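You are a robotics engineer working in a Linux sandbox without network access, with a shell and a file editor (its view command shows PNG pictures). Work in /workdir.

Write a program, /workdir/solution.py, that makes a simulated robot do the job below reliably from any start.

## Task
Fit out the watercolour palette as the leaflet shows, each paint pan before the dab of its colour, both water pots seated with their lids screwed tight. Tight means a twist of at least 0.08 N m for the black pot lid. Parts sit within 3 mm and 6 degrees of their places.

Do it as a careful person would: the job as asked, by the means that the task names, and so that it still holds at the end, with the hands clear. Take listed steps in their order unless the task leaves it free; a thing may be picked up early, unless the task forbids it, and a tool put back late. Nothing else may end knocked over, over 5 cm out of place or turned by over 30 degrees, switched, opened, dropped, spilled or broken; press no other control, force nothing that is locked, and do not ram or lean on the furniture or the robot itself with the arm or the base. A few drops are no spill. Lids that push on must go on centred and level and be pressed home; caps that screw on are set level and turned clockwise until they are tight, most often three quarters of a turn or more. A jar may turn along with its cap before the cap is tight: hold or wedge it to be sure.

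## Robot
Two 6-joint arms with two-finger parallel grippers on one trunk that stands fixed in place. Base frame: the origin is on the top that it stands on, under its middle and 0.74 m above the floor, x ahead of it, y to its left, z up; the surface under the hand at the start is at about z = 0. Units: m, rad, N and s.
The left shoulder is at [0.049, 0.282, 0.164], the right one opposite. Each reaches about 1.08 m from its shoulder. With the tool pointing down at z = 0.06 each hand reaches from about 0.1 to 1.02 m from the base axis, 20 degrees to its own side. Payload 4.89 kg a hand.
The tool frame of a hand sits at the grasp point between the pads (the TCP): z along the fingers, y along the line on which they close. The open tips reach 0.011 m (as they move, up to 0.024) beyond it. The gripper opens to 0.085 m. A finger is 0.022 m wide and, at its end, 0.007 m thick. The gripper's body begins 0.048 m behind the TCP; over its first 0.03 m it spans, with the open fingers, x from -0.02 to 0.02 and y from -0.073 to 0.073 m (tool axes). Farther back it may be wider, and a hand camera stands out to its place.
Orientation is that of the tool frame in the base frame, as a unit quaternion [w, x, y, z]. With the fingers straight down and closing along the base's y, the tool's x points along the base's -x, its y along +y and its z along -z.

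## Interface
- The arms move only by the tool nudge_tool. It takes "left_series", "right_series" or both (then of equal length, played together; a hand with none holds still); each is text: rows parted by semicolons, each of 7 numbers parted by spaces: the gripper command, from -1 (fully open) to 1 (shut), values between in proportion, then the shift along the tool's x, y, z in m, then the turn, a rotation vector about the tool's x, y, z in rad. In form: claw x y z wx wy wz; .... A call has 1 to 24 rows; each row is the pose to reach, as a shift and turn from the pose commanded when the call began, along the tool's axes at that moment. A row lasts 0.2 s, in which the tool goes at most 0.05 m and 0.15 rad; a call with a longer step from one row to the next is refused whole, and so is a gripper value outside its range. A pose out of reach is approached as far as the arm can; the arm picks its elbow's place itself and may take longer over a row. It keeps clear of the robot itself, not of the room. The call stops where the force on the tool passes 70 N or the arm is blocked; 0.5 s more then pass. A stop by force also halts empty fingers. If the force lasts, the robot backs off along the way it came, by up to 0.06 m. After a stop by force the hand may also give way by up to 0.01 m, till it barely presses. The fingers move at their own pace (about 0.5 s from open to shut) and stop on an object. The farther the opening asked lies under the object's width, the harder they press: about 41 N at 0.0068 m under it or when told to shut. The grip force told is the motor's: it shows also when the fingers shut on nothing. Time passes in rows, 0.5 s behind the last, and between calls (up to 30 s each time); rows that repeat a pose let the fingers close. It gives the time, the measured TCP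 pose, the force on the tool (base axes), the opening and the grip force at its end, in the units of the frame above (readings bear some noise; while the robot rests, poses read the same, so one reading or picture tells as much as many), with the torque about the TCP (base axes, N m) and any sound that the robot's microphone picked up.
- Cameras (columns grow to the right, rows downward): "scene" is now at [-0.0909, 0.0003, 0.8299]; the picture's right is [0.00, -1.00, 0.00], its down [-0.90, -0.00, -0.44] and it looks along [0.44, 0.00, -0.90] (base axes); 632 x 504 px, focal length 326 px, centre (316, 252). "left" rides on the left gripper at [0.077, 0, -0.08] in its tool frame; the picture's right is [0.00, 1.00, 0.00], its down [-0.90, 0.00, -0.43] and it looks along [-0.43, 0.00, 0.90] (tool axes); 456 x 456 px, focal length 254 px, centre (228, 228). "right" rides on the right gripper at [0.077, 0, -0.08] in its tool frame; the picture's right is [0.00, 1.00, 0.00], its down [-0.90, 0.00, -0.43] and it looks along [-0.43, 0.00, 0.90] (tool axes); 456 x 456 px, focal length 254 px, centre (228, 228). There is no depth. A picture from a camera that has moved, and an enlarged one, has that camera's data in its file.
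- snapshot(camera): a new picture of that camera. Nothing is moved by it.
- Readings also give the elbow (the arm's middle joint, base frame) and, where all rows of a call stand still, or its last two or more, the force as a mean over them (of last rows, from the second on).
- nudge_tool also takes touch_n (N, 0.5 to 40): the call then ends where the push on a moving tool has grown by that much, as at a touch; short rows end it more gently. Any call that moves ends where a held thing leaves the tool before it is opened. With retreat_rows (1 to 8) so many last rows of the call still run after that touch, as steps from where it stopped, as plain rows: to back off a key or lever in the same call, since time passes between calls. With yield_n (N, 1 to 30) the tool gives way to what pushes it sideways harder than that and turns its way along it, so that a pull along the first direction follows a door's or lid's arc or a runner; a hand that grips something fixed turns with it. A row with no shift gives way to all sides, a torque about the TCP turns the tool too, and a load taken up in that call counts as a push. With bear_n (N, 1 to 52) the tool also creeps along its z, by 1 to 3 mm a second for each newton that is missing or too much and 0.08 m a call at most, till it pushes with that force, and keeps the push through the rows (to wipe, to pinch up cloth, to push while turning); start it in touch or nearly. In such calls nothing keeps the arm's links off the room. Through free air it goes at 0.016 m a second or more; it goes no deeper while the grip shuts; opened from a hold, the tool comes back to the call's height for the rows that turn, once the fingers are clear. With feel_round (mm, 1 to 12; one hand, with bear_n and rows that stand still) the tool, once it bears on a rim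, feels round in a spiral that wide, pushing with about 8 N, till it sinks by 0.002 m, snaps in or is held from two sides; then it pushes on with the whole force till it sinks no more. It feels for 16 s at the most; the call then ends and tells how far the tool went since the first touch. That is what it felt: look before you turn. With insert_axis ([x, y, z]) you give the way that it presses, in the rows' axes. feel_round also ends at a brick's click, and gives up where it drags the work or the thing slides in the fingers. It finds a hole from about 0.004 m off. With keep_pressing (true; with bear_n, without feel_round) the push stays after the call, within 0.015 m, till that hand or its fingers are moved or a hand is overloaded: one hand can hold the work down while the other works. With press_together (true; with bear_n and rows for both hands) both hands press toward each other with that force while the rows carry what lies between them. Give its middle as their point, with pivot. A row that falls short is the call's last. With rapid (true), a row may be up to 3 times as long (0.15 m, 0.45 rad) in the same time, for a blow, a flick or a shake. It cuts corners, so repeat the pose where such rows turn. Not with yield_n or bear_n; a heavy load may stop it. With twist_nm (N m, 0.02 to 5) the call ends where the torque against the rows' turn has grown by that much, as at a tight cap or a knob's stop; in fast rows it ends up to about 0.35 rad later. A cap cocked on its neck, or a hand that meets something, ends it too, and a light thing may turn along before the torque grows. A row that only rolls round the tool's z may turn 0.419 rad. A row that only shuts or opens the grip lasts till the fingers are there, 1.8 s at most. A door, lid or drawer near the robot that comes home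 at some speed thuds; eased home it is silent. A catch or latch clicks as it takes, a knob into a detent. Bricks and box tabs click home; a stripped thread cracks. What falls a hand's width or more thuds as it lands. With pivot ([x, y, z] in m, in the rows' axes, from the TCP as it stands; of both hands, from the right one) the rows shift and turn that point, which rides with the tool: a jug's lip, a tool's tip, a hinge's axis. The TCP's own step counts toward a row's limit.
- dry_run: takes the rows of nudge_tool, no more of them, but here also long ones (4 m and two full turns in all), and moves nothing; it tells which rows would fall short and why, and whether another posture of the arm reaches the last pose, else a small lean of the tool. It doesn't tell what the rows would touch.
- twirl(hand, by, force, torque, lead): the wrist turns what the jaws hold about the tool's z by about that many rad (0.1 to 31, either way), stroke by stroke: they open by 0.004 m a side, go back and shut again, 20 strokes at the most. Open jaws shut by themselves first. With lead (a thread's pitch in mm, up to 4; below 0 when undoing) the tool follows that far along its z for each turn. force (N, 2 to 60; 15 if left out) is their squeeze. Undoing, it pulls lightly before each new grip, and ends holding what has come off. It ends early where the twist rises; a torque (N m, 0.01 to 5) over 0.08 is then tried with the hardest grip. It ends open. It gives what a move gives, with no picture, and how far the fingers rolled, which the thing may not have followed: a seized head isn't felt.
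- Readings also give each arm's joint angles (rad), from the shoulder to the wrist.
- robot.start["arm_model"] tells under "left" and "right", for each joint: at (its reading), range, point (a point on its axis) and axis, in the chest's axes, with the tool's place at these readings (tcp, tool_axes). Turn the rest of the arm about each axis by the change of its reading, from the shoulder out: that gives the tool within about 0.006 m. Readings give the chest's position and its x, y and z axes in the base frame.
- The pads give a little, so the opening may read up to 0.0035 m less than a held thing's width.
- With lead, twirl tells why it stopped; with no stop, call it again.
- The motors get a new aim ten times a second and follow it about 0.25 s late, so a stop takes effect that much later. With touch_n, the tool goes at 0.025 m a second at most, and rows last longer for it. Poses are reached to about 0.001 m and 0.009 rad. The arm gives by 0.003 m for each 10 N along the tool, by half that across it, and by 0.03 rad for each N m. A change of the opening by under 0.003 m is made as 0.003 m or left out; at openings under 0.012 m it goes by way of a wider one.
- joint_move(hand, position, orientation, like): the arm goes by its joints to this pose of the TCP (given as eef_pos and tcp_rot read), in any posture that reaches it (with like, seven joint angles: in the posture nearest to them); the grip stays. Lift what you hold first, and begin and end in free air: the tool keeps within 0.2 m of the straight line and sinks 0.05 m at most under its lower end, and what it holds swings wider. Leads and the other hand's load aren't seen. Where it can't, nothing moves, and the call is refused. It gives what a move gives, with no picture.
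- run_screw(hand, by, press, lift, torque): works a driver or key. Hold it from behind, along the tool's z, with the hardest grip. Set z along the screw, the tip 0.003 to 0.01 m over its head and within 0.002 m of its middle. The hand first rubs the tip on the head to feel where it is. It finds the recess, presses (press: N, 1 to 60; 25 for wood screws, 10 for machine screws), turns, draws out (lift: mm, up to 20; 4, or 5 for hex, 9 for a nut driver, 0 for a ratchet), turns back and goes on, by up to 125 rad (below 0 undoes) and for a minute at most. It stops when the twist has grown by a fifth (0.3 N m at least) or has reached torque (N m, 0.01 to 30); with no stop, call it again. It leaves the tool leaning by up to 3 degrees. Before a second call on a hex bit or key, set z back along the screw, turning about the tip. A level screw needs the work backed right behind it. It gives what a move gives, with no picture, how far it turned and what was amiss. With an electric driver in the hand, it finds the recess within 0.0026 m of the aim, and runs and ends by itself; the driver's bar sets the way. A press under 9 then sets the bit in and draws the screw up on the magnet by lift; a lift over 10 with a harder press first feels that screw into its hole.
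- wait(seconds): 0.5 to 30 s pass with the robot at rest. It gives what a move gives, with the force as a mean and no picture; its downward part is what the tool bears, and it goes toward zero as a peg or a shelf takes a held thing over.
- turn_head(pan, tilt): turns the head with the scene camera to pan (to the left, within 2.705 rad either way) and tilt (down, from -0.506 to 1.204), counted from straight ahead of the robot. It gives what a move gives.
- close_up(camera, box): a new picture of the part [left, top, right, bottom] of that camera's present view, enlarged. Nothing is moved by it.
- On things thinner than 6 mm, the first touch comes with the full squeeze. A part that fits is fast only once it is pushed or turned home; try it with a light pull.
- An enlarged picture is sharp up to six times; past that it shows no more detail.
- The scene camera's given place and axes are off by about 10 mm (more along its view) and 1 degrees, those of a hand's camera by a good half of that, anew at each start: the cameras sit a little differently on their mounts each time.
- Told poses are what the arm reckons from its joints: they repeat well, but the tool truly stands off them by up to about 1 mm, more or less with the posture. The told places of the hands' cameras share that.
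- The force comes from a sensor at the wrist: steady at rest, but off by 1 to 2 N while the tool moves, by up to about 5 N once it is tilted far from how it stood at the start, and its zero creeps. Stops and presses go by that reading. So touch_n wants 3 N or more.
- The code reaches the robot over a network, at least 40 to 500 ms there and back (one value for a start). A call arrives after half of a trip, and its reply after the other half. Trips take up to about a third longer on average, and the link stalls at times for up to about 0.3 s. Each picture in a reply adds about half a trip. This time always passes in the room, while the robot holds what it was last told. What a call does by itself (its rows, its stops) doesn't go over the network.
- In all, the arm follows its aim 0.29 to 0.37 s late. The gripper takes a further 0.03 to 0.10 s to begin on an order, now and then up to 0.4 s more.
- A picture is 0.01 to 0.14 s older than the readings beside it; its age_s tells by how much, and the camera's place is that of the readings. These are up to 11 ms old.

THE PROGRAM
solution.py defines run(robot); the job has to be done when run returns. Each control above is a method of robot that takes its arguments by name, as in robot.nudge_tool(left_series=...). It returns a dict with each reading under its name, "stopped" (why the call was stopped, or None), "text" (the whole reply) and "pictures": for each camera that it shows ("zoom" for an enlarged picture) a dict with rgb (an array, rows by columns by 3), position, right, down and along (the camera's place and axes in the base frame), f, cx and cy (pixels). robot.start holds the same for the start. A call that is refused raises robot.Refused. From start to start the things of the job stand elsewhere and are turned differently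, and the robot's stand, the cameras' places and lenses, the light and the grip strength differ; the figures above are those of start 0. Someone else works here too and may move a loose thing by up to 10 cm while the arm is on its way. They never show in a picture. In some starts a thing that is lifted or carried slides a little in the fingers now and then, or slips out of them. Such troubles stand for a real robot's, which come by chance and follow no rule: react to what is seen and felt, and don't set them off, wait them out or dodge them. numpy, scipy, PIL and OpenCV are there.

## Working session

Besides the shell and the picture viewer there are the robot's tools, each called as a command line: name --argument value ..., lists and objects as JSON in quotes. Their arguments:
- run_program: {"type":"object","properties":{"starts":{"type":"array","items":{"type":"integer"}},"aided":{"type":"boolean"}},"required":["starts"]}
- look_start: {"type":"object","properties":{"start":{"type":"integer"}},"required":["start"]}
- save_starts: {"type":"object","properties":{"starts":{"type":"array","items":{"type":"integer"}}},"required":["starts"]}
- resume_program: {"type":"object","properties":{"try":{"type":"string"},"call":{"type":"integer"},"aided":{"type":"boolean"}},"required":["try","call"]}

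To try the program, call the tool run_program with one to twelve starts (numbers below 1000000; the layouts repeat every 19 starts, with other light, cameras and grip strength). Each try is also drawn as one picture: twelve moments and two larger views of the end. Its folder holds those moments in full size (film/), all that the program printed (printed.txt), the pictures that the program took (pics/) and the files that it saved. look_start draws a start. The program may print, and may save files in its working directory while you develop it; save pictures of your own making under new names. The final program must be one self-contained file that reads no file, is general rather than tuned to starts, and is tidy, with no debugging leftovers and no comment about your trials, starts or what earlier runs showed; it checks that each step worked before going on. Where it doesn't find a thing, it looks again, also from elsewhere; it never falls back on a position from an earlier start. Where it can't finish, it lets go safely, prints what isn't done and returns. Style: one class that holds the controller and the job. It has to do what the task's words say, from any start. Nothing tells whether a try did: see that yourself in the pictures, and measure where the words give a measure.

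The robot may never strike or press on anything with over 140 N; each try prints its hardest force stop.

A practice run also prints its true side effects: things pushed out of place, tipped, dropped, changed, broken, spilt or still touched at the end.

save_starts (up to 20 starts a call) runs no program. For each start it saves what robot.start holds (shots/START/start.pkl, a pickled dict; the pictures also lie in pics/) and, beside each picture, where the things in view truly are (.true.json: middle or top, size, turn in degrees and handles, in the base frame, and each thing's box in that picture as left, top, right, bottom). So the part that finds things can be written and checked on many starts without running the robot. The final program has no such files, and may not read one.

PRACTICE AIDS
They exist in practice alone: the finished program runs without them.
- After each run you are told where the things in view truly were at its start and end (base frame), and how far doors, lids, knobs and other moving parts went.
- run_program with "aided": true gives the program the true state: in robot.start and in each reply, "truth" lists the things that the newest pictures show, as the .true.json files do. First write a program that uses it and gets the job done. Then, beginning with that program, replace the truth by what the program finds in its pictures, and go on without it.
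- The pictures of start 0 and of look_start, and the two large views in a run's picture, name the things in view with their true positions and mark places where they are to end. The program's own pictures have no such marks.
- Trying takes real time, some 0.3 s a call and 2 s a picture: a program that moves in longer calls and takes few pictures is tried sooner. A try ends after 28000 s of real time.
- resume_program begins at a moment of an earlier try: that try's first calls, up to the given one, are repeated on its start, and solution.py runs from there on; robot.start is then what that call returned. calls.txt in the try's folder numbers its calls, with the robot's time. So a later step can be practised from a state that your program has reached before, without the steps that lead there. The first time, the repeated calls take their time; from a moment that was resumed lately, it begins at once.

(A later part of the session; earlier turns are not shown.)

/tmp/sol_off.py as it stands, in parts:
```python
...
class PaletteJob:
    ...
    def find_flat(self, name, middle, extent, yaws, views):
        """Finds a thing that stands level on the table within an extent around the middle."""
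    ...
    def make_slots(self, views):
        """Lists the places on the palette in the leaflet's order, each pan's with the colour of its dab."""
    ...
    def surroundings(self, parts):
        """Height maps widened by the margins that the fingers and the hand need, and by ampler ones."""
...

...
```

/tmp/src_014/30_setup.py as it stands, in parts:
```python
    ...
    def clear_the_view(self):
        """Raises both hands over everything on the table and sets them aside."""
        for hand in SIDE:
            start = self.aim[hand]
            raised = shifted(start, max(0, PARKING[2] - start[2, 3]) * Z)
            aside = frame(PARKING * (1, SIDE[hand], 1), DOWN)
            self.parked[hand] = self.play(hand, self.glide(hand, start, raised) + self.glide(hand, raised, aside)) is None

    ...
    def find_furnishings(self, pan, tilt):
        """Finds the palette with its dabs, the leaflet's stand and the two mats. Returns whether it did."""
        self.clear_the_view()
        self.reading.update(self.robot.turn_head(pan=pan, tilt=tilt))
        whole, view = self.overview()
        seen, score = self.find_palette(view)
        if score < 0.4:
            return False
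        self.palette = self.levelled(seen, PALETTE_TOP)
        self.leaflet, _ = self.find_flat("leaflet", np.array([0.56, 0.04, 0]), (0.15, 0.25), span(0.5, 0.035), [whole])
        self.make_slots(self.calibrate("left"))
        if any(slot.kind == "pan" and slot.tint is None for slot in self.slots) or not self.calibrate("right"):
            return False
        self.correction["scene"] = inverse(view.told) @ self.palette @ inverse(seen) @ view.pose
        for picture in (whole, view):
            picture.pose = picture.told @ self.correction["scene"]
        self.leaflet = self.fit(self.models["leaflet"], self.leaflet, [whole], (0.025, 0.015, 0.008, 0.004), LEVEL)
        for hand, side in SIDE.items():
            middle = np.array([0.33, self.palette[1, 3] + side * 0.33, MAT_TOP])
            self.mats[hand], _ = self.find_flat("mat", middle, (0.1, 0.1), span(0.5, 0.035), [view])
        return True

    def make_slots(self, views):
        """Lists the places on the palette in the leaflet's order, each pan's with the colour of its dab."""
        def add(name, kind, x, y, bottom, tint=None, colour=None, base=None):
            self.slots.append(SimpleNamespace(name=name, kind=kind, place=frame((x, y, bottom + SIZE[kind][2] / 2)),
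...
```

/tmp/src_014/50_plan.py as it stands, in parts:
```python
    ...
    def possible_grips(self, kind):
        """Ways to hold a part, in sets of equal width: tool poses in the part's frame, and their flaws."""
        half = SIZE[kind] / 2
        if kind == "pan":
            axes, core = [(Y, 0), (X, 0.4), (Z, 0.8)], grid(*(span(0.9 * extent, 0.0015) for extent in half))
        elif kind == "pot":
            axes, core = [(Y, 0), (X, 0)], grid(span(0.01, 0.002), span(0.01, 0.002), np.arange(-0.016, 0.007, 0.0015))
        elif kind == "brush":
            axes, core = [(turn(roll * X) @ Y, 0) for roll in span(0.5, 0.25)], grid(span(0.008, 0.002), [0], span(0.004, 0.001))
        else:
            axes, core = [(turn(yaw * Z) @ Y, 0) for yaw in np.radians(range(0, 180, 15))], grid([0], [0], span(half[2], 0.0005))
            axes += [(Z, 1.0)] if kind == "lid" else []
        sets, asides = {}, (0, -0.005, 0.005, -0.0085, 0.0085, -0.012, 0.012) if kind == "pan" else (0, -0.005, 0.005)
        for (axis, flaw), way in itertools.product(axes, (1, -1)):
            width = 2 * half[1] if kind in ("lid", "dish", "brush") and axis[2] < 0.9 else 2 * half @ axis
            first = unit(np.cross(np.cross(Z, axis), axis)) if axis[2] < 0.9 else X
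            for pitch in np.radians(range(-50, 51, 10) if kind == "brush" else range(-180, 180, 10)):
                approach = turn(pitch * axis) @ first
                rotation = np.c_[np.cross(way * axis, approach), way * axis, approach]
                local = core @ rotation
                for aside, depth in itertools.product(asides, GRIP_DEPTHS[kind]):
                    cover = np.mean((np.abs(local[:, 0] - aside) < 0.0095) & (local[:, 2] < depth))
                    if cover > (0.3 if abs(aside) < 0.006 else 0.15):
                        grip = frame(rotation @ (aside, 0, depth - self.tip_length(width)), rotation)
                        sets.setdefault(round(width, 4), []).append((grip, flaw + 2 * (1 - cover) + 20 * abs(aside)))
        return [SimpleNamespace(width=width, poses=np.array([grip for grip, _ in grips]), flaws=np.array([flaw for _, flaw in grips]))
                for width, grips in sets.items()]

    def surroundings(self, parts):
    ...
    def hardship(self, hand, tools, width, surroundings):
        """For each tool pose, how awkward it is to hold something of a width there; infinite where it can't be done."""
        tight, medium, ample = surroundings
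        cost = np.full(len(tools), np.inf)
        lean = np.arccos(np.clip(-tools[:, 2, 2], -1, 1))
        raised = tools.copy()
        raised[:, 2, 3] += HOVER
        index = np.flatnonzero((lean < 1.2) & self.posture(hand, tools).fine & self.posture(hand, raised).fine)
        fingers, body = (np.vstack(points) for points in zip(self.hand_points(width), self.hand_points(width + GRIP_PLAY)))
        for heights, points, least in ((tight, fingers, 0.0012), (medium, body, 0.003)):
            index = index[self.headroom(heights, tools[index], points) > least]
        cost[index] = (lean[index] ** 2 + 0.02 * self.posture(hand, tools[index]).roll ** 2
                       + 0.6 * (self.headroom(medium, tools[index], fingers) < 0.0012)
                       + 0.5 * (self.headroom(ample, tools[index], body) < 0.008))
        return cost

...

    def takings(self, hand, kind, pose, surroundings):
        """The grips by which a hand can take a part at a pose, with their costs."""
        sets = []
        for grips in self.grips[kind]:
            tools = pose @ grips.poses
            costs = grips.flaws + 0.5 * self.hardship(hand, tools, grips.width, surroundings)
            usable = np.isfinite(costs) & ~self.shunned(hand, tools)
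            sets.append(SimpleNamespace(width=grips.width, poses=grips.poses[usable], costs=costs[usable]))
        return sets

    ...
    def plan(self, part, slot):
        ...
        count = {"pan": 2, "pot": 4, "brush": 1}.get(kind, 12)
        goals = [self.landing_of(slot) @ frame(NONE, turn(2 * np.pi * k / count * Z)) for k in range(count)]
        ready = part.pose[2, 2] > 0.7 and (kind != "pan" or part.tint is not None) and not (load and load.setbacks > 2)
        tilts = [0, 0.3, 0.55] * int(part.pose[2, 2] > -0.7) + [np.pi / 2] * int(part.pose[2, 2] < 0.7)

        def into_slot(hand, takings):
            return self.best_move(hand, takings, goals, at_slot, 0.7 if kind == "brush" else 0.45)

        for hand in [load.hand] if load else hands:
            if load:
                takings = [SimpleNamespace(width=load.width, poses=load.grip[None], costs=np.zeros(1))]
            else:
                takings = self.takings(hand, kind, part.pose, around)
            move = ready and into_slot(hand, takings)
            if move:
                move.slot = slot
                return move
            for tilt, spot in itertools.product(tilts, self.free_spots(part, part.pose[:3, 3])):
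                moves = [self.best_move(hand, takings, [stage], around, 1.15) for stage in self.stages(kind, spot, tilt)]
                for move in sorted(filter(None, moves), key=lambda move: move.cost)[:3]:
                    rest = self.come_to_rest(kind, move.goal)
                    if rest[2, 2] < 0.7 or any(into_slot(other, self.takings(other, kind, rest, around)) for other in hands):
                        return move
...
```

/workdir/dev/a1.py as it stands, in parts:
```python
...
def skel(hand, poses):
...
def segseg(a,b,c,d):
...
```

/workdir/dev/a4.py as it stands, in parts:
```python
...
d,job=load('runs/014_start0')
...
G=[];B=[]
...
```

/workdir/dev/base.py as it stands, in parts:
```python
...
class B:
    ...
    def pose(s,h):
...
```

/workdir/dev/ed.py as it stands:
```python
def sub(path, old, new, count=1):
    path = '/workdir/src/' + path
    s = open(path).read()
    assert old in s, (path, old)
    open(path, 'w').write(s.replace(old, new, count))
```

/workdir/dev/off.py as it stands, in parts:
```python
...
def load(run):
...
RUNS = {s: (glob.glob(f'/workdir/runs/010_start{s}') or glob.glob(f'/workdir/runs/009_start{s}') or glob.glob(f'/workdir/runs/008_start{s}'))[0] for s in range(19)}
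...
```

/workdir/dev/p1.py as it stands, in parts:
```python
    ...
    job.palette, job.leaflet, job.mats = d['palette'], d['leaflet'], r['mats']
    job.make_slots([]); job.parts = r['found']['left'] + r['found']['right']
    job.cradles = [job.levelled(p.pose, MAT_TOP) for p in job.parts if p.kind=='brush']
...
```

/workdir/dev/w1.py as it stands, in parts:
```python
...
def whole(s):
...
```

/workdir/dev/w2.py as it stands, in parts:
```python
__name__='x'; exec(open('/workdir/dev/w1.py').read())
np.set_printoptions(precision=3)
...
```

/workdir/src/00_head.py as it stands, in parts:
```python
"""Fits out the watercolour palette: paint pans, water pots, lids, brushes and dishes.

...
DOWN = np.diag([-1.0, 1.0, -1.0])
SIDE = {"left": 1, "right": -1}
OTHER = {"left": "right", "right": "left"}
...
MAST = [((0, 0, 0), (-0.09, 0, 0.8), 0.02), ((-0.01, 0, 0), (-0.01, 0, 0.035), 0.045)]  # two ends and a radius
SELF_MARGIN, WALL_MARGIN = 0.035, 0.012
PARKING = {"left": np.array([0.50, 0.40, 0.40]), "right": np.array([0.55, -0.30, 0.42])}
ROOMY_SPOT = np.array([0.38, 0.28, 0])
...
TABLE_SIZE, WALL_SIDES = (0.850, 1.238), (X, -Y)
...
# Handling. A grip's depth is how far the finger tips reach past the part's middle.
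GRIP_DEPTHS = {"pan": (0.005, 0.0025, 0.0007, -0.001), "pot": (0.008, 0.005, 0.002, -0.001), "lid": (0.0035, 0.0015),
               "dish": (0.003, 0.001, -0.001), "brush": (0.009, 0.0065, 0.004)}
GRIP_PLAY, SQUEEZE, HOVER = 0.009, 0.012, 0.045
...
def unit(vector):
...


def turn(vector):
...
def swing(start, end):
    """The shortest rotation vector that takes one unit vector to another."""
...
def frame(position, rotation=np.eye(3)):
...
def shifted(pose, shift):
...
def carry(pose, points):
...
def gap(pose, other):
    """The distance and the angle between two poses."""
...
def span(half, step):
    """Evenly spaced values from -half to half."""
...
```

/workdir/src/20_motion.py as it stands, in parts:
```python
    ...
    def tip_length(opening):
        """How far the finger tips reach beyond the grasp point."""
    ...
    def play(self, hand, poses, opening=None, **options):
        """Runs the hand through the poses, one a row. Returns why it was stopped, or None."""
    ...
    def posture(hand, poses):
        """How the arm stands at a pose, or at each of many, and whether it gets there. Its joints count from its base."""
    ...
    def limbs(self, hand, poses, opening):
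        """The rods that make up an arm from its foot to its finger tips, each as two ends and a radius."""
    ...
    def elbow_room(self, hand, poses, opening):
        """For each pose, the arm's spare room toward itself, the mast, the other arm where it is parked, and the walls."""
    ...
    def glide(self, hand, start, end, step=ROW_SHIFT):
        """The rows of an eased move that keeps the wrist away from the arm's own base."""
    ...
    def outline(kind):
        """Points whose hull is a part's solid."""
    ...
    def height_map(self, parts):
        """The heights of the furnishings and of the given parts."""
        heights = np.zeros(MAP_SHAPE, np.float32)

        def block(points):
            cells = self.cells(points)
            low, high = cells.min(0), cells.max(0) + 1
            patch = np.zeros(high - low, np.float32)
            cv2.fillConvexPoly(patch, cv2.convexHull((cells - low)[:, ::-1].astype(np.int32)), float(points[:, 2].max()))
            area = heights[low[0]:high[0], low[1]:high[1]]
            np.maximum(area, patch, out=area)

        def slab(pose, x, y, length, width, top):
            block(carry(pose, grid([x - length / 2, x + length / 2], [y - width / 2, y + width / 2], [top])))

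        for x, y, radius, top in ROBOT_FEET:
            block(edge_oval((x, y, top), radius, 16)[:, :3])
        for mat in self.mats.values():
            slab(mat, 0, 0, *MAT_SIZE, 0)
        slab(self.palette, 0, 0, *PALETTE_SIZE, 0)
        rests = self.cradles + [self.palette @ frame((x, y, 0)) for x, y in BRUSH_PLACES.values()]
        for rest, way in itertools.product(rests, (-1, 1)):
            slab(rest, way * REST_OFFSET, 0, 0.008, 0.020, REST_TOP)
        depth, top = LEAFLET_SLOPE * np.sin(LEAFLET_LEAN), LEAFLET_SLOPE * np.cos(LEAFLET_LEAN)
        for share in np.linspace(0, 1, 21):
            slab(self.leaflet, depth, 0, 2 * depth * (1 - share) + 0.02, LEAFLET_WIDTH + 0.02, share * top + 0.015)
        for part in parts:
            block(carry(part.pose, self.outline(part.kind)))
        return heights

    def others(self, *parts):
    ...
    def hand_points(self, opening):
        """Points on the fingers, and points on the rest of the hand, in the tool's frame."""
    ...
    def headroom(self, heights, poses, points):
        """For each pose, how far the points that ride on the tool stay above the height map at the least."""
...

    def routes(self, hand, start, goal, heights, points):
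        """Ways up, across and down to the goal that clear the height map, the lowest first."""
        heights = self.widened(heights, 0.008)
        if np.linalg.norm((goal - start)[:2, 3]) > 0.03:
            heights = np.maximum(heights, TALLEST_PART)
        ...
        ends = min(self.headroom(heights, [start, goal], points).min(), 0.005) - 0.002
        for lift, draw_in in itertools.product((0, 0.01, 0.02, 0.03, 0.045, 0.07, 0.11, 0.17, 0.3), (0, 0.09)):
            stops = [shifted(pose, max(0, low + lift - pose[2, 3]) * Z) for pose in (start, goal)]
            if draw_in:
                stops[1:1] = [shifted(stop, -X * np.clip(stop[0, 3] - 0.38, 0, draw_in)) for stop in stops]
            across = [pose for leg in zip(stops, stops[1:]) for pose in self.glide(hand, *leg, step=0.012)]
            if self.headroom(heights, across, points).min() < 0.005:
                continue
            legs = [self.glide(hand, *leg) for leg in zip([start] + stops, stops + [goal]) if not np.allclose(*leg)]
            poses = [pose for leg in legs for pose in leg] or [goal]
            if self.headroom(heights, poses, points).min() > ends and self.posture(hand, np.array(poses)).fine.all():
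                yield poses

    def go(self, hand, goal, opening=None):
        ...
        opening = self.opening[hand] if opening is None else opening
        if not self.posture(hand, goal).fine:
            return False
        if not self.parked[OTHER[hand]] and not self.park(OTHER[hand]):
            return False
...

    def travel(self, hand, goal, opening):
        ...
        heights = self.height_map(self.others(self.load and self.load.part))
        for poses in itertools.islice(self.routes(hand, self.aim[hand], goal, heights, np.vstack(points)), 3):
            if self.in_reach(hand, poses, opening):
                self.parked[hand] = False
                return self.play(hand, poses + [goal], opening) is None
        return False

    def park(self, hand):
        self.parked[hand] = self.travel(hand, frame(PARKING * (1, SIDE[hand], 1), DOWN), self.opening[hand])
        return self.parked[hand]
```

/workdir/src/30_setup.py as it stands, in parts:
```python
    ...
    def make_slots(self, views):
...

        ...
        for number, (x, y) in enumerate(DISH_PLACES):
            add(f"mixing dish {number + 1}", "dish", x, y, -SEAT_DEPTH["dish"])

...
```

```bash
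cd /workdir; cat >> dev/a4.py <<'EOF'
print('--- over-cautious')
import collections; C=collections.Counter(); ex={}
nm='foot col sh ua elb fa crank w2 hand cam kn fin tip'.split(); nm=nm+['mast','mfoot']+['o'+n for n in nm]
for hand,op,P,k,w in rows:
    if k is not None and k<4: continue
    j=len(P)-1 if k is None else k-1
    r=job.elbow_room(hand,P,op); i=2+r[2:j+1].argmin()
    if r[i]<-0.006:
        own=job.limbs(hand,P[i],op); rods=own+MAST+job.limbs(OTHER[hand],frame(PARKING[OTHER[hand]],DOWN),0.085); best=[]
        for a in range(3,13):
            for b in np.r_[:min(a-2,6),13:len(rods)]:
                best.append((segseg(*map(np.array,own[a][:2]),*map(np.array,rods[b][:2]))-own[a][2]-rods[b][2]-0.035,nm[a],nm[b]))
        b=min(best); C[b[1:]]+=1; ex.setdefault(b[1:],[]).append((round(float(r[i]),3),i,k,round(float(skel(hand,P[i]).distance),2)))
for k,v in C.most_common(): print(k,v,sorted(ex[k])[:5])
EOF
export OMP_NUM_THREADS=1 OPENBLAS_NUM_THREADS=1; python dev/a4.py 2>&1| sed -n '/over-cautious/,$p' | cut -c1-260
```

```text
--- over-cautious
('elb', 'mast') 98 [(-0.103, np.int64(11), 13, 0.15), (-0.101, np.int64(16), 17, 0.15), (-0.099, np.int64(8), 9, 0.15), (-0.095, np.int64(17), 18, 0.14), (-0.091, np.int64(11), 12, 0.15)]
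('hand', 'mast') 42 [(-0.076, np.int64(15), 16, 0.42), (-0.051, np.int64(22), None, 0.38), (-0.049, np.int64(19), 20, 0.39), (-0.048, np.int64(21), 22, 0.36), (-0.047, np.int64(16), 17, 0.39)]
('cam', 'mast') 26 [(-0.042, np.int64(20), 21, 0.41), (-0.039, np.int64(22), None, 0.33), (-0.036, np.int64(21), 22, 0.43), (-0.035, np.int64(19), 20, 0.46), (-0.033, np.int64(19), 20, 0.35)]
('kn', 'mast') 23 [(-0.041, np.int64(22), None, 0.45), (-0.04, np.int64(21), 22, 0.42), (-0.038, np.int64(21), 22, 0.39), (-0.038, np.int64(21), 22, 0.4), (-0.038, np.int64(22), None, 0.39)]
('w2', 'mast') 21 [(-0.069, np.int64(17), 18, 0.49), (-0.059, np.int64(20), 21, 0.46), (-0.055, np.int64(19), 20, 0.48), (-0.049, np.int64(10), 11, 0.45), (-0.048, np.int64(9), 10, 0.48)]
('cam', 'sh') 9 [(-0.015, np.int64(17), 18, 0.24), (-0.01, np.int64(17), 18, 0.24), (-0.008, np.int64(13), 14, 0.21), (-0.008, np.int64(15), 16, 0.22), (-0.008, np.int64(15), 16, 0.23)]
('kn', 'sh') 6 [(-0.01, np.int64(16), 17, 0.19), (-0.008, np.int64(6), 7, 0.16), (-0.008, np.int64(17), 18, 0.23), (-0.007, np.int64(17), 18, 0.23), (-0.006, np.int64(17), 18, 0.22)]
('fin', 'mast') 5 [(-0.021, np.int64(22), None, 0.56), (-0.017, np.int64(19), 20, 0.3), (-0.013, np.int64(22), None, 0.37), (-0.01, np.int64(22), None, 0.54), (-0.008, np.int64(20), 21, 0.39)]
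('tip', 'foot') 5 [(-0.013, np.int64(19), 20, 0.27), (-0.011, np.int64(17), 18, 0.26), (-0.008, np.int64(17), 18, 0.25), (-0.008, np.int64(18), 19, 0.3), (-0.007, np.int64(18), 19, 0.29)]
('tip', 'mfoot') 5 [(-0.02, np.int64(20), 21, 0.34), (-0.013, np.int64(19), 20, 0.39), (-0.01, np.int64(18), 19, 0.31), (-0.009, np.int64(18), 19, 0.55), (-0.007, np.int64(18), 19, 0.45)]
('tip', 'mast') 4 [(-0.027, np.int64(22), None, 0.27), (-0.013, np.int64(20), 21, 0.48), (-0.011, np.int64(21), 22, 0.39), (-0.01, np.int64(21), 22, 0.5)]
('cam', 'fa') 3 [(-0.022, np.int64(2), None, 0.35), (-0.008, np.int64(19), 21, 0.21), (-0.007, np.int64(11), 12, 0.26)]
('fin', 'mfoot') 3 [(-0.01, np.int64(17), 18, 0.4), (-0.009, np.int64(18), 19, 0.58), (-0.007, np.int64(17), 18, 0.53)]
('fin', 'sh') 3 [(-0.016, np.int64(17), 18, 0.28), (-0.012, np.int64(9), 10, 0.3), (-0.01, np.int64(11), 12, 0.25)]
('tip', 'sh') 2 [(-0.009, np.int64(19), 20, 0.27), (-0.008, np.int64(22), None, 0.15)]
('hand', 'sh') 1 [(-0.009, np.int64(18), 19, 0.2)]
('hand', 'oua') 1 [(-0.031, np.int64(9), 18, 0.6)]
('fin', 'col') 1 [(-0.007, np.int64(21), 22, 0.16)]
('tip', 'ua') 1 [(-0.019, np.int64(11), 12, 0.15)]
```

```bash
cd /workdir; cat > /tmp/e2.py <<'EOF'
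exec(open('/workdir/dev/ed.py').read())
sub('20_motion.py', '''        for part in parts:
            block(carry(part.pose, self.outline(part.kind)))
''', '''        for wall in self.walls:
            slab(frame(wall.level * wall.outward, turn(swing(X, wall.outward))), 0.1, 0, 0.2, 1.0 + wall.level, 2.0)
        for part in parts:
            block(carry(part.pose, self.outline(part.kind)))
''')
sub('20_motion.py', '''        for lift, draw_in in itertools.product((0, 0.01, 0.02, 0.03, 0.045, 0.07, 0.11, 0.17, 0.3), (0, 0.09)):
            stops = [shifted(pose, max(0, low + lift - pose[2, 3]) * Z) for pose in (start, goal)]
            if draw_in:
                stops[1:1] = [shifted(stop, -X * np.clip(stop[0, 3] - 0.38, 0, draw_in)) for stop in stops]
            across = [pose for leg in zip(stops, stops[1:]) for pose in self.glide(hand, *leg, step=0.012)]
            if self.headroom(heights, across, points).min() < 0.005:
                continue
            legs = [self.glide(hand, *leg) for leg in zip([start] + stops, stops + [goal]) if not np.allclose(*leg)]
            poses = [pose for leg in legs for pose in leg] or [goal]
            if self.headroom(heights, poses, points).min() > ends and self.posture(hand, np.array(poses)).fine.all():
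                yield poses
''', '''        tightest = min(self.elbow_room(hand, np.array([start, goal]), opening).min(), 0.004) - 0.002
        for lift, detour in itertools.product((0, 0.01, 0.02, 0.03, 0.045, 0.07, 0.11, 0.17, 0.3), (0, 0.06, 0.14)):
            stops = [shifted(pose, max(0, low + lift - pose[2, 3]) * Z) for pose in (start, goal)]
            if detour:
                pulls = [(ROOMY_SPOT * (1, SIDE[hand], 1) - stop[:3, 3]) * (1, 1, 0) for stop in stops]
                stops[1:1] = [shifted(stop, unit(pull) * min(np.linalg.norm(pull), detour)) for stop, pull in zip(stops, pulls)]
            across = [pose for leg in zip(stops, stops[1:]) for pose in self.glide(hand, *leg, step=0.012)]
            if self.headroom(heights, across, points).min() < 0.005:
                continue
            legs = [self.glide(hand, *leg) for leg in zip([start] + stops, stops + [goal]) if not np.allclose(*leg)]
            poses = np.array([pose for leg in legs for pose in leg] + [goal])
            if (self.headroom(heights, poses, points).min() > ends and self.posture(hand, poses).fine.all()
                    and self.elbow_room(hand, poses, opening).min() > tightest):
                yield poses
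''')
sub('20_motion.py', 'def routes(self, hand, start, goal, heights, points):', 'def routes(self, hand, start, goal, opening, heights, points):')
sub('20_motion.py', '''Ways up, across and down to the goal that clear the height map, the lowest first.''', '''Ways up, across and down to the goal that clear the height map, the walls and the robot, the lowest first.''')
sub('20_motion.py', '''        if not self.posture(hand, goal).fine:
            return False
''', '''        if not self.posture(hand, goal).fine or self.elbow_room(hand, goal[None], opening)[0] < 0:
            return False
''')
sub('20_motion.py', '''self.routes(hand, self.aim[hand], goal, heights, np.vstack(points)), 3):''', '''self.routes(hand, self.aim[hand], goal, opening, heights, np.vstack(points)), 5):''')
sub('20_motion.py', '''self.play(hand, poses + [goal], opening) is None''', '''self.play(hand, poses, opening) is None''')
sub('20_motion.py', '''frame(PARKING * (1, SIDE[hand], 1), DOWN), self.opening[hand])''', '''frame(PARKING[hand], DOWN), self.opening[hand])''')
sub('30_setup.py', '''            start = self.aim[hand]
            raised = shifted(start, max(0, PARKING[2] - start[2, 3]) * Z)
            aside = frame(PARKING * (1, SIDE[hand], 1), DOWN)
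''', '''            start, aside = self.aim[hand], frame(PARKING[hand], DOWN)
            raised = shifted(start, max(0, aside[2, 3] - start[2, 3]) * Z)
''')
sub('30_setup.py', '''"""Finds the palette with its dabs, the leaflet's stand and the two mats. Returns whether it did."""''', '''"""Finds the palette with its dabs, the leaflet's stand, the two mats and the walls. Returns whether it did."""''')
sub('30_setup.py', '''span(0.5, 0.035), [view])
        return True
''', '''span(0.5, 0.035), [view])
        table, score = self.find_flat("table", np.array([0.33, 0.03, 0]), (0.1, 0.15), span(0.1, 0.02), [whole])
        self.walls = [SimpleNamespace(outward=table[:3, :3] @ side, level=table[:3, 3] @ table[:3, :3] @ side + half - WALL_MARGIN)
                      for side, half in zip(WALL_SIDES, np.divide(TABLE_SIZE, 2))]
        return score > 0.25
''')
sub('50_plan.py', '''        cost[index] = (lean[index] ** 2''', '''        room = np.minimum(*(self.elbow_room(hand, poses[index], width + GRIP_PLAY) for poses in (tools, raised)))
        cost[index] = (np.where(room > 0.003, 0.5 * (room < 0.012), np.inf) + lean[index] ** 2''')
EOF
python /tmp/e2.py; sed -n '/def hardship/,/return cost/p' src/50_plan.py; cat > dev/mkwalls.py <<'EOF'
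__name__='x'; exec(open('/workdir/dev/w1.py').read())
W={}
for s in range(19):
    job,v=whole(s)
    table,score=job.find_flat("table", np.array([0.33, 0.03, 0]), (0.1, 0.15), span(0.1, 0.02), [v])
    W[s]=[SimpleNamespace(outward=table[:3, :3] @ side, level=table[:3, 3] @ table[:3, :3] @ side + half - WALL_MARGIN) for side, half in zip(WALL_SIDES, np.divide(TABLE_SIZE, 2))]
    print(s,round(score,2),[(w.outward.round(3),round(w.level,3)) for w in W[s]])
pickle.dump(W,open('/tmp/walls.pkl','wb'))
EOF
export OMP_NUM_THREADS=1 OPENBLAS_NUM_THREADS=1; python dev/mkwalls.py | cut -c1-200; sed -i "s/    job.make_slots(\[\]); job.parts/    job.walls = pickle.load(open('\/tmp\/walls.pkl','rb'))[s]\n    job.make_slots([]); job.parts/" dev/p1.py
```

```text
    def hardship(self, hand, tools, width, surroundings):
        """For each tool pose, how awkward it is to hold something of a width there; infinite where it can't be done."""
        tight, medium, ample = surroundings
        cost = np.full(len(tools), np.inf)
        lean = np.arccos(np.clip(-tools[:, 2, 2], -1, 1))
        raised = tools.copy()
        raised[:, 2, 3] += HOVER
        index = np.flatnonzero((lean < 1.2) & self.posture(hand, tools).fine & self.posture(hand, raised).fine)
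        fingers, body = (np.vstack(points) for points in zip(self.hand_points(width), self.hand_points(width + GRIP_PLAY)))
        for heights, points, least in ((tight, fingers, 0.0012), (medium, body, 0.003)):
            index = index[self.headroom(heights, tools[index], points) > least]
        room = np.minimum(*(self.elbow_room(hand, poses[index], width + GRIP_PLAY) for poses in (tools, raised)))
        cost[index] = (np.where(room > 0.003, 0.5 * (room < 0.012), np.inf) + lean[index] ** 2 + 0.02 * self.posture(hand, tools[index]).roll ** 2
                       + 0.6 * (self.headroom(medium, tools[index], fingers) < 0.0012)
                       + 0.5 * (self.headroom(ample, tools[index], body) < 0.008))
        return cost
0 0.65 [(array([ 1.,  0., -0.]), np.float64(0.761)), (array([ 0., -1., -0.]), np.float64(0.62))]
1 0.61 [(array([ 1.   , -0.002, -0.   ]), np.float64(0.762)), (array([-0.002, -1.   , -0.   ]), np.float64(0.622))]
2 0.59 [(array([ 1.   , -0.001, -0.   ]), np.float64(0.762)), (array([-0.001, -1.   , -0.   ]), np.float64(0.623))]
3 0.55 [(array([ 1.   ,  0.003, -0.   ]), np.float64(0.763)), (array([ 0.003, -1.   ,  0.   ]), np.float64(0.623))]
4 0.67 [(array([ 1.   , -0.001,  0.   ]), np.float64(0.761)), (array([-0.001, -1.   , -0.   ]), np.float64(0.624))]
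5 0.68 [(array([ 1., -0.,  0.]), np.float64(0.762)), (array([-0., -1., -0.]), np.float64(0.624))]
6 0.57 [(array([1., 0., 0.]), np.float64(0.763)), (array([ 0., -1., -0.]), np.float64(0.573))]
7 0.63 [(array([1.   , 0.002, 0.   ]), np.float64(0.762)), (array([ 0.002, -1.   ,  0.   ]), np.float64(0.624))]
8 0.64 [(array([ 1.   ,  0.001, -0.   ]), np.float64(0.764)), (array([ 0.001, -1.   , -0.   ]), np.float64(0.606))]
9 0.62 [(array([ 1., -0.,  0.]), np.float64(0.763)), (array([-0., -1.,  0.]), np.float64(0.62))]
10 0.68 [(array([ 1.   , -0.003,  0.   ]), np.float64(0.762)), (array([-0.003, -1.   , -0.   ]), np.float64(0.523))]
11 0.6 [(array([ 1., -0.,  0.]), np.float64(0.763)), (array([-0., -1., -0.]), np.float64(0.624))]
12 0.66 [(array([ 1.   , -0.002,  0.   ]), np.float64(0.762)), (array([-0.002, -1.   , -0.   ]), np.float64(0.625))]
13 0.64 [(array([ 1.   , -0.001,  0.   ]), np.float64(0.76)), (array([-0.001, -1.   ,  0.   ]), np.float64(0.622))]
14 0.64 [(array([1.   , 0.002, 0.   ]), np.float64(0.763)), (array([ 0.002, -1.   ,  0.   ]), np.float64(0.619))]
15 0.65 [(array([ 1.   ,  0.001, -0.   ]), np.float64(0.712)), (array([ 0.001, -1.   , -0.   ]), np.float64(0.522))]
16 0.55 [(array([1.   , 0.007, 0.   ]), np.float64(0.763)), (array([ 0.007, -1.   ,  0.   ]), np.float64(0.53))]
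17 0.65 [(array([ 1., -0.,  0.]), np.float64(0.763)), (array([-0., -1., -0.]), np.float64(0.624))]
18 0.62 [(array([ 1., -0., -0.]), np.float64(0.766)), (array([-0., -1.,  0.]), np.float64(0.509))]
```

```bash
cd /workdir; cat > /tmp/e3.py <<'EOF'
exec(open('/workdir/dev/ed.py').read())
sub('20_motion.py', '0.1, 0, 0.2, 1.0 + wall.level, 2.0)', '0.1, 0, 0.2, 1.8, 2.0)')
sub('50_plan.py', '''        cost[index] = (np.where(room > 0.003, 0.5 * (room < 0.012), np.inf) + lean[index] ** 2 + 0.02 * self.posture(hand, tools[index]).roll ** 2
''', '''        cost[index] = (lean[index] ** 2 + 0.02 * self.posture(hand, tools[index]).roll ** 2
                       + np.where(room > 0.003, 0.5 * (room < 0.012), np.inf)
''')
sub('50_plan.py', '''            index = index[self.headroom(heights, tools[index], points) > least]
''', '''            index = index[self.headroom(heights, tools[index], points) > least]
        if not len(index):
            return cost
''')
EOF
python /tmp/e3.py; export OMP_NUM_THREADS=1 OPENBLAS_NUM_THREADS=1; (python dev/p1.py 0 1 2 3 4 5 6 7 8 9 > /tmp/pa.txt 2>&1 &) ; python dev/p1.py 10 11 12 13 14 15 16 17 18 > /tmp/pb.txt 2>&1; sleep 15; cat /tmp/pa.txt /tmp/pb.txt | sed 's/paint pan /P/g; s/mixing dish/dish/g; s/water pot/pot/g' | cut -c1-700
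```

```text
0: [P5 l c1.6 w32 lean 10/10] [P9 l c1.5 w32 lean 40/33 STAGE tilt 17] [P11 l c1.7 w32 lean 30/30 STAGE tilt 0] [P12 l c2.4 w32 lean 51/30 STAGE tilt 0] [red brush r c0.1 w12 lean 14/14] [blue brush r c0.1 w12 lean 10/10] 5s
1: [P2 l c1.9 w32 lean 1/0 STAGE tilt 90] [P2 l c1.3 w32 lean 40/33 STAGE tilt 17] [P3 l c1.7 w21 lean 19/20 STAGE tilt 0] [red brush r c0.1 w12 lean 14/14] [blue brush r c0.1 w12 lean 14/14] [dish 1 r c0.9 w50 lean 12/10] 7s
2: [P10 l c1.7 w32 lean 20/20] [P11 l c2.4 w32 lean 50/23 STAGE tilt 17] [P12 l c1.2 w32 lean 9/10] [red brush r c0.2 w12 lean 17/17] [blue brush r c0.1 w12 lean 14/14] [dish 2 r c1.1 w50 lean 6/20] 3s
3: [P3 l c1.8 w32 lean 7/40 STAGE tilt 0] [P8 l c2.5 w21 lean 24/40 STAGE tilt 0] [lid of pot 1 r c0.6 w37 lean 14/10] [red brush r c0.1 w12 lean 14/14] [blue brush r c0.1 w12 lean 14/14] 3s
4: [P5 l c1.2 w32 lean 10/10] [P11 l c3.1 w21 lean 39/50 STAGE tilt 0] [red brush r c0.1 w12 lean 14/14] [blue brush r c0.1 w12 lean 10/10] 4s
5: [P6 l c2.8 w32 lean 27/60 STAGE tilt 0] [P11 l c2.6 w32 lean 29/60 STAGE tilt 0] [P11 l c1.2 w32 lean 10/10] [red brush r c0.3 w12 lean 18/17] [blue brush r c0.1 w12 lean 14/14] [dish 1 r c1.2 w50 lean 20/20] 3s
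6: [P4 l c1.5 w32 lean 10/10] [P8 l c1.7 w32 lean 20/20] [P9 l c2.0 w32 lean 59/30 STAGE tilt 0] [red brush r c0.1 w12 lean 10/10] [blue brush r c0.1 w12 lean 10/10] 3s
7: [P9 l c1.6 w32 lean 23/30 STAGE tilt 0] [P11 l c1.7 w32 lean 19/20] [red brush r c0.1 w12 lean 14/14] [blue brush r c0.1 w12 lean 10/10] 3s
8: [P6 l c1.4 w32 lean 30/30 STAGE tilt 0] [P7 l c2.0 w32 lean 1/58 STAGE tilt 32] [P7 l c1.2 w32 lean 10/10] [P8 l c1.7 w21 lean 20/20 STAGE tilt 0] [P10 l c1.6 w32 lean 30/30 STAGE tilt 0] [pot 2 r c1.4 w36 lean 20/20] [red brush r c0.1 w12 lean 14/14] [blue brush r c0.1 w12 lean 10/10] 6s
9: [P5 l c1.7 w21 lean 20/20 STAGE tilt 0] [P6 l c1.8 w32 lean 30/40 STAGE tilt 0] [P10 l c1.7 w21 lean 20/20 STAGE tilt 0] [P10 l c1.2 w32 lean 10/10] [red brush r c0.1 w12 lean 14/14] [blue brush r c0.1 w12 lean 14/14] 4s
10: [P1 l c1.7 w32 lean 20/20] [P7 l c1.7 w21 lean 1/0] [lid of pot 1 r c0.6 w37 lean 16/10] [red brush r c0.1 w12 lean 14/14] [dish 2 r c1.1 w50 lean 10/30 STAGE tilt 0] [dish 2 r c1.2 w50 lean 20/20] 4s
11: [P5 l c1.7 w32 lean 19/20] [P6 l c1.9 w32 lean 40/40 STAGE tilt 0] [P12 l c1.2 w32 lean 9/10] [red brush r c0.1 w12 lean 14/14] 3s
12: [P3 l c1.3 w32 lean 10/10] [P4 l c1.6 w21 lean 20/10 STAGE tilt 0] [P6 l c1.3 w32 lean 19/10] [P12 l c2.0 w32 lean 35/40 STAGE tilt 0] [P12 l c1.2 w32 lean 10/10] [pot 1 r c1.2 w36 lean 21/10] [red brush r c0.1 w12 lean 14/14] [blue brush r c0.1 w12 lean 12/10] 4s
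13: [P7 NONE [0.2076 0.4343 0.0077]] [P8 l c1.8 w21 lean 19/20 STAGE tilt 0] [red brush r c0.2 w12 lean 17/17] [blue brush r c0.1 w12 lean 14/14] 8s
14: [P2 l c3.5 w32 lean 30/60 STAGE tilt 0] [P6 l c1.5 w32 lean 33/10] [P7 l c1.4 w32 lean 30/30 STAGE tilt 0] [P12 l c2.1 w32 lean 1/58 STAGE tilt 32] [P12 l c1.2 w32 lean 10/10] [pot 2 r c1.5 w36 lean 10/10] [red brush r c0.1 w12 lean 14/14] [blue brush r c0.1 w12 lean 10/10] 6s
15: [P3 l c1.8 w32 lean 29/30 STAGE tilt 0] [P6 l c1.2 w32 lean 10/10] [P7 l c2.7 w32 lean 49/50 STAGE tilt 0] [P8 l c2.0 w21 lean 20/20 STAGE tilt 0] [P9 l c1.3 w32 lean 28/10] [P10 l c1.9 w32 lean 20/20] [P12 l c1.5 w32 lean 10/10] [red brush r c0.7 w12 lean 29/29] [blue brush r c0.2 w12 lean 14/14] [dish 2 r c0.9 w50 lean 10/10] 4s
16: [P5 l c1.7 w32 lean 19/20] [P6 l c1.2 w32 lean 10/10] [P10 l c1.7 w21 lean 20/20 STAGE tilt 0] [P11 l c1.2 w32 lean 10/10] [pot 2 r c1.9 w36 lean 35/40 STAGE tilt 0] [red brush r c0.1 w12 lean 14/14] 4s
17: [P3 l c2.0 w32 lean 60/30 STAGE tilt 0] [P4 l c1.8 w21 lean 20/20 STAGE tilt 0] [P7 l c1.3 w32 lean 10/10] [red brush r c0.2 w12 lean 17/17] [blue brush r c0.1 w12 lean 14/14] 4s
18: [P5 l c1.2 w32 lean 10/10] [P6 l c1.3 w32 lean 10/10] [lid of pot 1 r c0.8 w37 lean 20/20] [red brush r c0.1 w12 lean 14/14] [blue brush r c0.1 w12 lean 14/14] 3s
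```

```bash
cd /workdir; cat > dev/p2.py <<'EOF'
exec(open('/workdir/dev/off.py').read())
s=int(sys.argv[1]); name=sys.argv[2]
d, job = load(RUNS[s]); r = pickle.load(open(f'/tmp/found{s}.pkl','rb'))
job.palette, job.leaflet, job.mats = d['palette'], d['leaflet'], r['mats']; job.walls = pickle.load(open('/tmp/walls.pkl','rb'))[s]
job.make_slots([]); job.parts = r['found']['left'] + r['found']['right']
part=[p for p in job.parts if p.name.startswith(name)][0]
print(part.pose, job.mats['left'][:3,3]); 
for p in job.others(part):
    if gap(p.pose,part.pose)[0]<0.1: print(p.name,p.pose[:3,3])
for label,parts in (('all',job.others(part)),('alone',[])):
  tight,medium,ample=job.surroundings(parts)
  for hand in SIDE:
    for g in job.grips['pan']:
        tools=part.pose@g.poses; lean=np.arccos(-tools[:,2,2]); raised=tools.copy(); raised[:,2,3]+=HOVER
        a=lean<1.2; b=job.posture(hand,tools).fine&job.posture(hand,raised).fine
        fingers, body = (np.vstack(points) for points in zip(job.hand_points(g.width), job.hand_points(g.width + GRIP_PLAY)))
        c=job.headroom(tight,tools,fingers)>0.0012; e=job.headroom(medium,tools,body)>0.003
        room=np.minimum(job.elbow_room(hand,tools,g.width+GRIP_PLAY),job.elbow_room(hand,raised,g.width+GRIP_PLAY))
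        ok=a&b&c&e
        print(label,hand,g.width,a.sum(),(a&b).sum(),(a&b&c).sum(),ok.sum(),'best room',np.sort(room[ok])[::-1][:4], np.degrees(lean[ok][np.argsort(-room[ok])[:4]]), 'room alone',room[a&b].max(initial=-1))
EOF
export OMP_NUM_THREADS=1 OPENBLAS_NUM_THREADS=1; python dev/p2.py 13 teal; grep -n "paint pan 7" -A6 runs/014_start13/printed.txt | head -40 | cut -c1-200
```

```text
[[-0.1196 -0.9928 -0.0113  0.2076]
 [ 0.9927 -0.1197  0.0106  0.4343]
 [-0.0119 -0.0099  0.9999  0.0077]
 [ 0.      0.      0.      1.    ]] [0.3522 0.2876 0.009 ]
green paint pan [0.2221 0.3841 0.0166]
all left 0.032 684 129 39 5 best room [-0.0241 -0.025  -0.027  -0.0279] [60.6829 60.6829 60.6829 60.6829] room alone 0.013990321196615696
all left 0.021 610 205 0 0 best room [] [] room alone 0.02569621428847313
all left 0.015 0 0 0 0 best room [] [] room alone -1.0
all right 0.032 684 370 150 5 best room [-0.0107 -0.0107 -0.0108 -0.0108] [49.3211 49.3211 49.3211 49.3211] room alone -0.008413352072238922
all right 0.021 610 406 0 0 best room [] [] room alone 0.01164642721414566
all right 0.015 0 0 0 0 best room [] [] room alone -1.0
alone left 0.032 684 129 39 12 best room [-0.013  -0.0133 -0.0135 -0.0137] [59.3203 59.3203 59.3203 59.3203] room alone 0.013990321196615696
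alone left 0.021 610 205 0 0 best room [] [] room alone 0.02569621428847313
alone left 0.015 0 0 0 0 best room [] [] room alone -1.0
alone right 0.032 684 370 150 13 best room [-0.0107 -0.0107 -0.0108 -0.0108] [49.3211 49.3211 49.3211 49.3211] room alone -0.008413352072238922
alone right 0.021 610 406 0 0 best room [] [] room alone 0.01164642721414566
alone right 0.015 0 0 0 0 best room [] [] room alone -1.0
50:  262 #228 PLAN paint pan 7 try 1 pan@[208 434   8] tilt 1 left cost 3.23 w 0.032 lean 60/60 STAGE [0.36 0.47 0.01] tilt 0
51-  262 #231   go FAILED left [0.21 0.45 0.07] [ 0.11 -0.86 -0.49]
52-  262 #231   pick FAILED
53:  262 #231 PLAN paint pan 7 try 2 pan@[208 434   8] tilt 1 right cost 2.87 w 0.032 lean 50/50 STAGE [0.36 0.47 0.01] tilt 0 cpu 2.1
54-  268 #236   go FAILED right [0.21 0.42 0.07] [-0.08  0.76 -0.65]
55-  268 #236   pick FAILED
56:  268 #236 PLAN paint pan 7 try 3 pan@[208 434   8] tilt 1 NONE cpu 3.9
57-  282 #257   palette ag 0.00 n 0 d[0. 0. 0.] r[0. 0. 0.]
58-  282 #257 STOCK [0.21 0.43 0.01] r0.13 views 3 cpu 1 gone [] new 0 [] missing {}
59:  282 #257 PLAN paint pan 7 try 4 pan@[208 434   8] tilt 1 left cost 3.24 w 0.032 lean 61/60 STAGE [0.36 0.47 0.01] tilt 0
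60-  282 #260   go FAILED left [0.2  0.45 0.07] [ 0.11 -0.86 -0.49]
61-  282 #260   pick FAILED
62:  282 #260 PLAN paint pan 7 try 5 pan@[208 434   8] tilt 1 right cost 2.69 w 0.032 lean 49/50 STAGE [0.36 0.47 0.01] tilt 0 cpu 2.1
63-  288 #265   go FAILED right [0.21 0.42 0.07] [-0.09  0.75 -0.65]
64-  288 #265   pick FAILED
65:  288 #265 PLAN paint pan 7 try 6 pan@[208 434   8] tilt 1 NONE cpu 3.8
66-  302 #286   palette ag 0.00 n 0 d[0. 0. 0.] r[0. 0. 0.]
67-  302 #286 STOCK [0.21 0.43 0.01] r0.13 views 3 cpu 1 gone [] new 0 [] missing {}
68:  302 #286 PLAN paint pan 7 try 7 pan@[207 434   8] tilt 0 left cost 3.23 w 0.032 lean 60/60 STAGE [0.36 0.47 0.01] tilt 0
69-  302 #289   go FAILED left [0.2  0.45 0.07] [ 0.11 -0.86 -0.5 ]
70-  302 #289   pick FAILED
71:  302 #289 PLAN paint pan 7 try 8 pan@[207 434   8] tilt 0 right cost 2.87 w 0.032 lean 50/50 STAGE [0.36 0.47 0.01] tilt 0 cpu 2.6
72-  309 #294   go FAILED right [0.21 0.42 0.07] [-0.09  0.76 -0.64]
73-  309 #294   pick FAILED
74:  309 #294 PLAN paint pan 7 try 9 pan@[207 434   8] tilt 0 NONE cpu 4.8
75-  321 #308   go FAILED left [0.21 0.45 0.23] [ 0.11 -0.1  -0.99]
76-  324 #315   palette ag 0.00 n 0 d[0. 0. 0.] r[0. 0. 0.]
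77-  324 #315 STOCK [0.21 0.43 0.01] r0.13 views 3 cpu 1 gone [] new 0 [] missing {}
78:  324 #315 PLAN paint pan 7 try 10 pan@[208 434   8] tilt 1 left cost 3.23 w 0.032 lean 60/60 STAGE [0.36 0.47 0.01] tilt 0
79-  324 #318   go FAILED left [0.2  0.45 0.07] [ 0.12 -0.86 -0.5 ]
80-  324 #318   pick FAILED
81:  324 #318 PLAN paint pan 7 try 11 pan@[208 434   8] tilt 1 right cost 2.88 w 0.032 lean 50/50 STAGE [0.36 0.47 0.01] tilt 0 cpu 2.9
82-  330 #323   go FAILED right [0.21 0.42 0.07] [-0.08  0.76 -0.64]
83-  330 #323   pick FAILED
84:  330 #323 PLAN paint pan 7 try 12 pan@[208 434   8] tilt 1 NONE cpu 4.6
85-  342 #337   go FAILED left [0.21 0.41 0.23] [ 0.11  0.1  -0.99]
86-  345 #344   palette ag 0.00 n 0 d[0. 0. 0.] r[0. 0. 0.]
87-  345 #344 STOCK [0.21 0.43 0.01] r0.13 views 3 cpu 1 gone [] new 0 [] missing {}
88:  345 #344 PLAN paint pan 7 try 13 pan@[207 434   8] tilt 0 left cost 3.23 w 0.032 lean 60/60 STAGE [0.36 0.47 0.01] tilt 0
89-  345 #347   go FAILED left [0.21 0.45 0.07] [ 0.11 -0.86 -0.49]
```

```bash
cd /workdir; cat > /tmp/e4.py <<'EOF'
exec(open('/workdir/dev/ed.py').read())
sub('00_head.py', '''GRIP_DEPTHS = {"pan": (0.005, 0.0025, 0.0007, -0.001), "pot": (0.008, 0.005, 0.002, -0.001), "lid": (0.0035, 0.0015),
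               "dish": (0.003, 0.001, -0.001), "brush": (0.009, 0.0065, 0.004)}''',
'''GRIP_DEPTHS = {"pan": (0.005, 0.0025, 0.0007, -0.001, -0.0025, -0.004), "pot": (0.008, 0.005, 0.002, -0.001, -0.004),
               "lid": (0.0035, 0.0015, -0.001, -0.0035), "dish": (0.003, 0.001, -0.001, -0.004), "brush": (0.009, 0.0065, 0.004, 0.002)}''')
sub('50_plan.py', '''"""Ways to hold a part, in sets of equal width: tool poses in the part's frame, and their flaws."""''',
 '''"""Ways to hold a part, in sets of equal width and firmness: tool poses in the part's frame, and their flaws."""''')
sub('50_plan.py', '''                    if cover > (0.3 if abs(aside) < 0.006 else 0.15):
                        grip = frame(rotation @ (aside, 0, depth - self.tip_length(width)), rotation)
                        sets.setdefault(round(width, 4), []).append((grip, flaw + 2 * (1 - cover) + 20 * abs(aside)))
        return [SimpleNamespace(width=width, poses=np.array([grip for grip, _ in grips]), flaws=np.array([flaw for _, flaw in grips]))
                for width, grips in sets.items()]
''', '''                    firm = cover > (0.3 if abs(aside) < 0.006 else 0.15) and depth > (0.003 if kind == "brush" else -0.002)
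                    if cover > 0.03:
                        grip = frame(rotation @ (aside, 0, depth - self.tip_length(width)), rotation)
                        weakness = 2 * (1 - cover) + 20 * abs(aside) if firm else 0.2 / cover
                        sets.setdefault((round(width, 4), firm), []).append((grip, flaw + weakness))
        return [SimpleNamespace(width=width, firm=firm, poses=np.array([grip for grip, _ in grips]),
                                flaws=np.array([flaw for _, flaw in grips])) for (width, firm), grips in sets.items()]
''')
sub('50_plan.py', '''    def takings(self, hand, kind, pose, surroundings):
        """The grips by which a hand can take a part at a pose, with their costs."""
        sets = []
        for grips in self.grips[kind]:
''', '''    def takings(self, hand, kind, pose, surroundings, firm=True):
        """The firm or else the slight grips by which a hand can take a part at a pose, with their costs."""
        sets = []
        for grips in (grips for grips in self.grips[kind] if grips.firm == firm):
''')
sub('50_plan.py', '''        for hand in [load.hand] if load else hands:
''', '''        for firm, hand in [(True, load.hand)] if load else itertools.product((True, False), hands):
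''')
sub('50_plan.py', '''                takings = self.takings(hand, kind, part.pose, around)
            move = ready and into_slot(hand, takings)
''', '''                takings = self.takings(hand, kind, part.pose, around, firm)
            if not any(len(grips.costs) for grips in takings):
                continue
            move = ready and firm and into_slot(hand, takings)
''')
EOF
python /tmp/e4.py; export OMP_NUM_THREADS=1 OPENBLAS_NUM_THREADS=1; python dev/p1.py 13 15| sed 's/paint pan /P/g; s/mixing dish/dish/g; s/water pot/pot/g' | cut -c1-700;  python dev/p2.py 13 teal | grep "^all left" | cut -c1-200
```

```text
13: [P7 l c4.1 w21 lean 19/20 STAGE tilt 0] [P8 l c1.8 w21 lean 19/20 STAGE tilt 0] [red brush r c0.2 w12 lean 17/17] [blue brush r c0.1 w12 lean 14/14] 4s
15: [P3 l c1.8 w32 lean 29/30 STAGE tilt 0] [P6 l c1.2 w32 lean 10/10] [P7 l c2.7 w32 lean 49/50 STAGE tilt 0] [P8 l c2.0 w21 lean 20/20 STAGE tilt 0] [P9 l c1.3 w32 lean 28/10] [P10 l c1.9 w32 lean 20/20] [P12 l c1.5 w32 lean 10/10] [red brush r c0.7 w12 lean 29/29] [blue brush r c0.2 w12 lean 14/14] [dish 2 r c0.9 w50 lean 10/10] 4s
all left 0.032 684 129 39 5 best room [-0.0241 -0.025  -0.027  -0.0279] [60.6829 60.6829 60.6829 60.6829] room alone 0.013990321196615696
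all left 0.032 404 82 41 12 best room [-0.0131 -0.0133 -0.0135 -0.0225] [59.3203 59.3203 59.3203 60.6829] room alone 0.015687772072851658
all left 0.021 610 205 0 0 best room [] [] room alone 0.02569621428847313
all left 0.021 462 160 10 10 best room [0.0257 0.0257 0.0257 0.0257] [39.4358 49.4343 29.438  39.4358] room alone 0.02569621428847313
all left 0.015 0 0 0 0 best room [] [] room alone -1.0
all left 0.015 0 0 0 0 best room [] [] room alone -1.0
```

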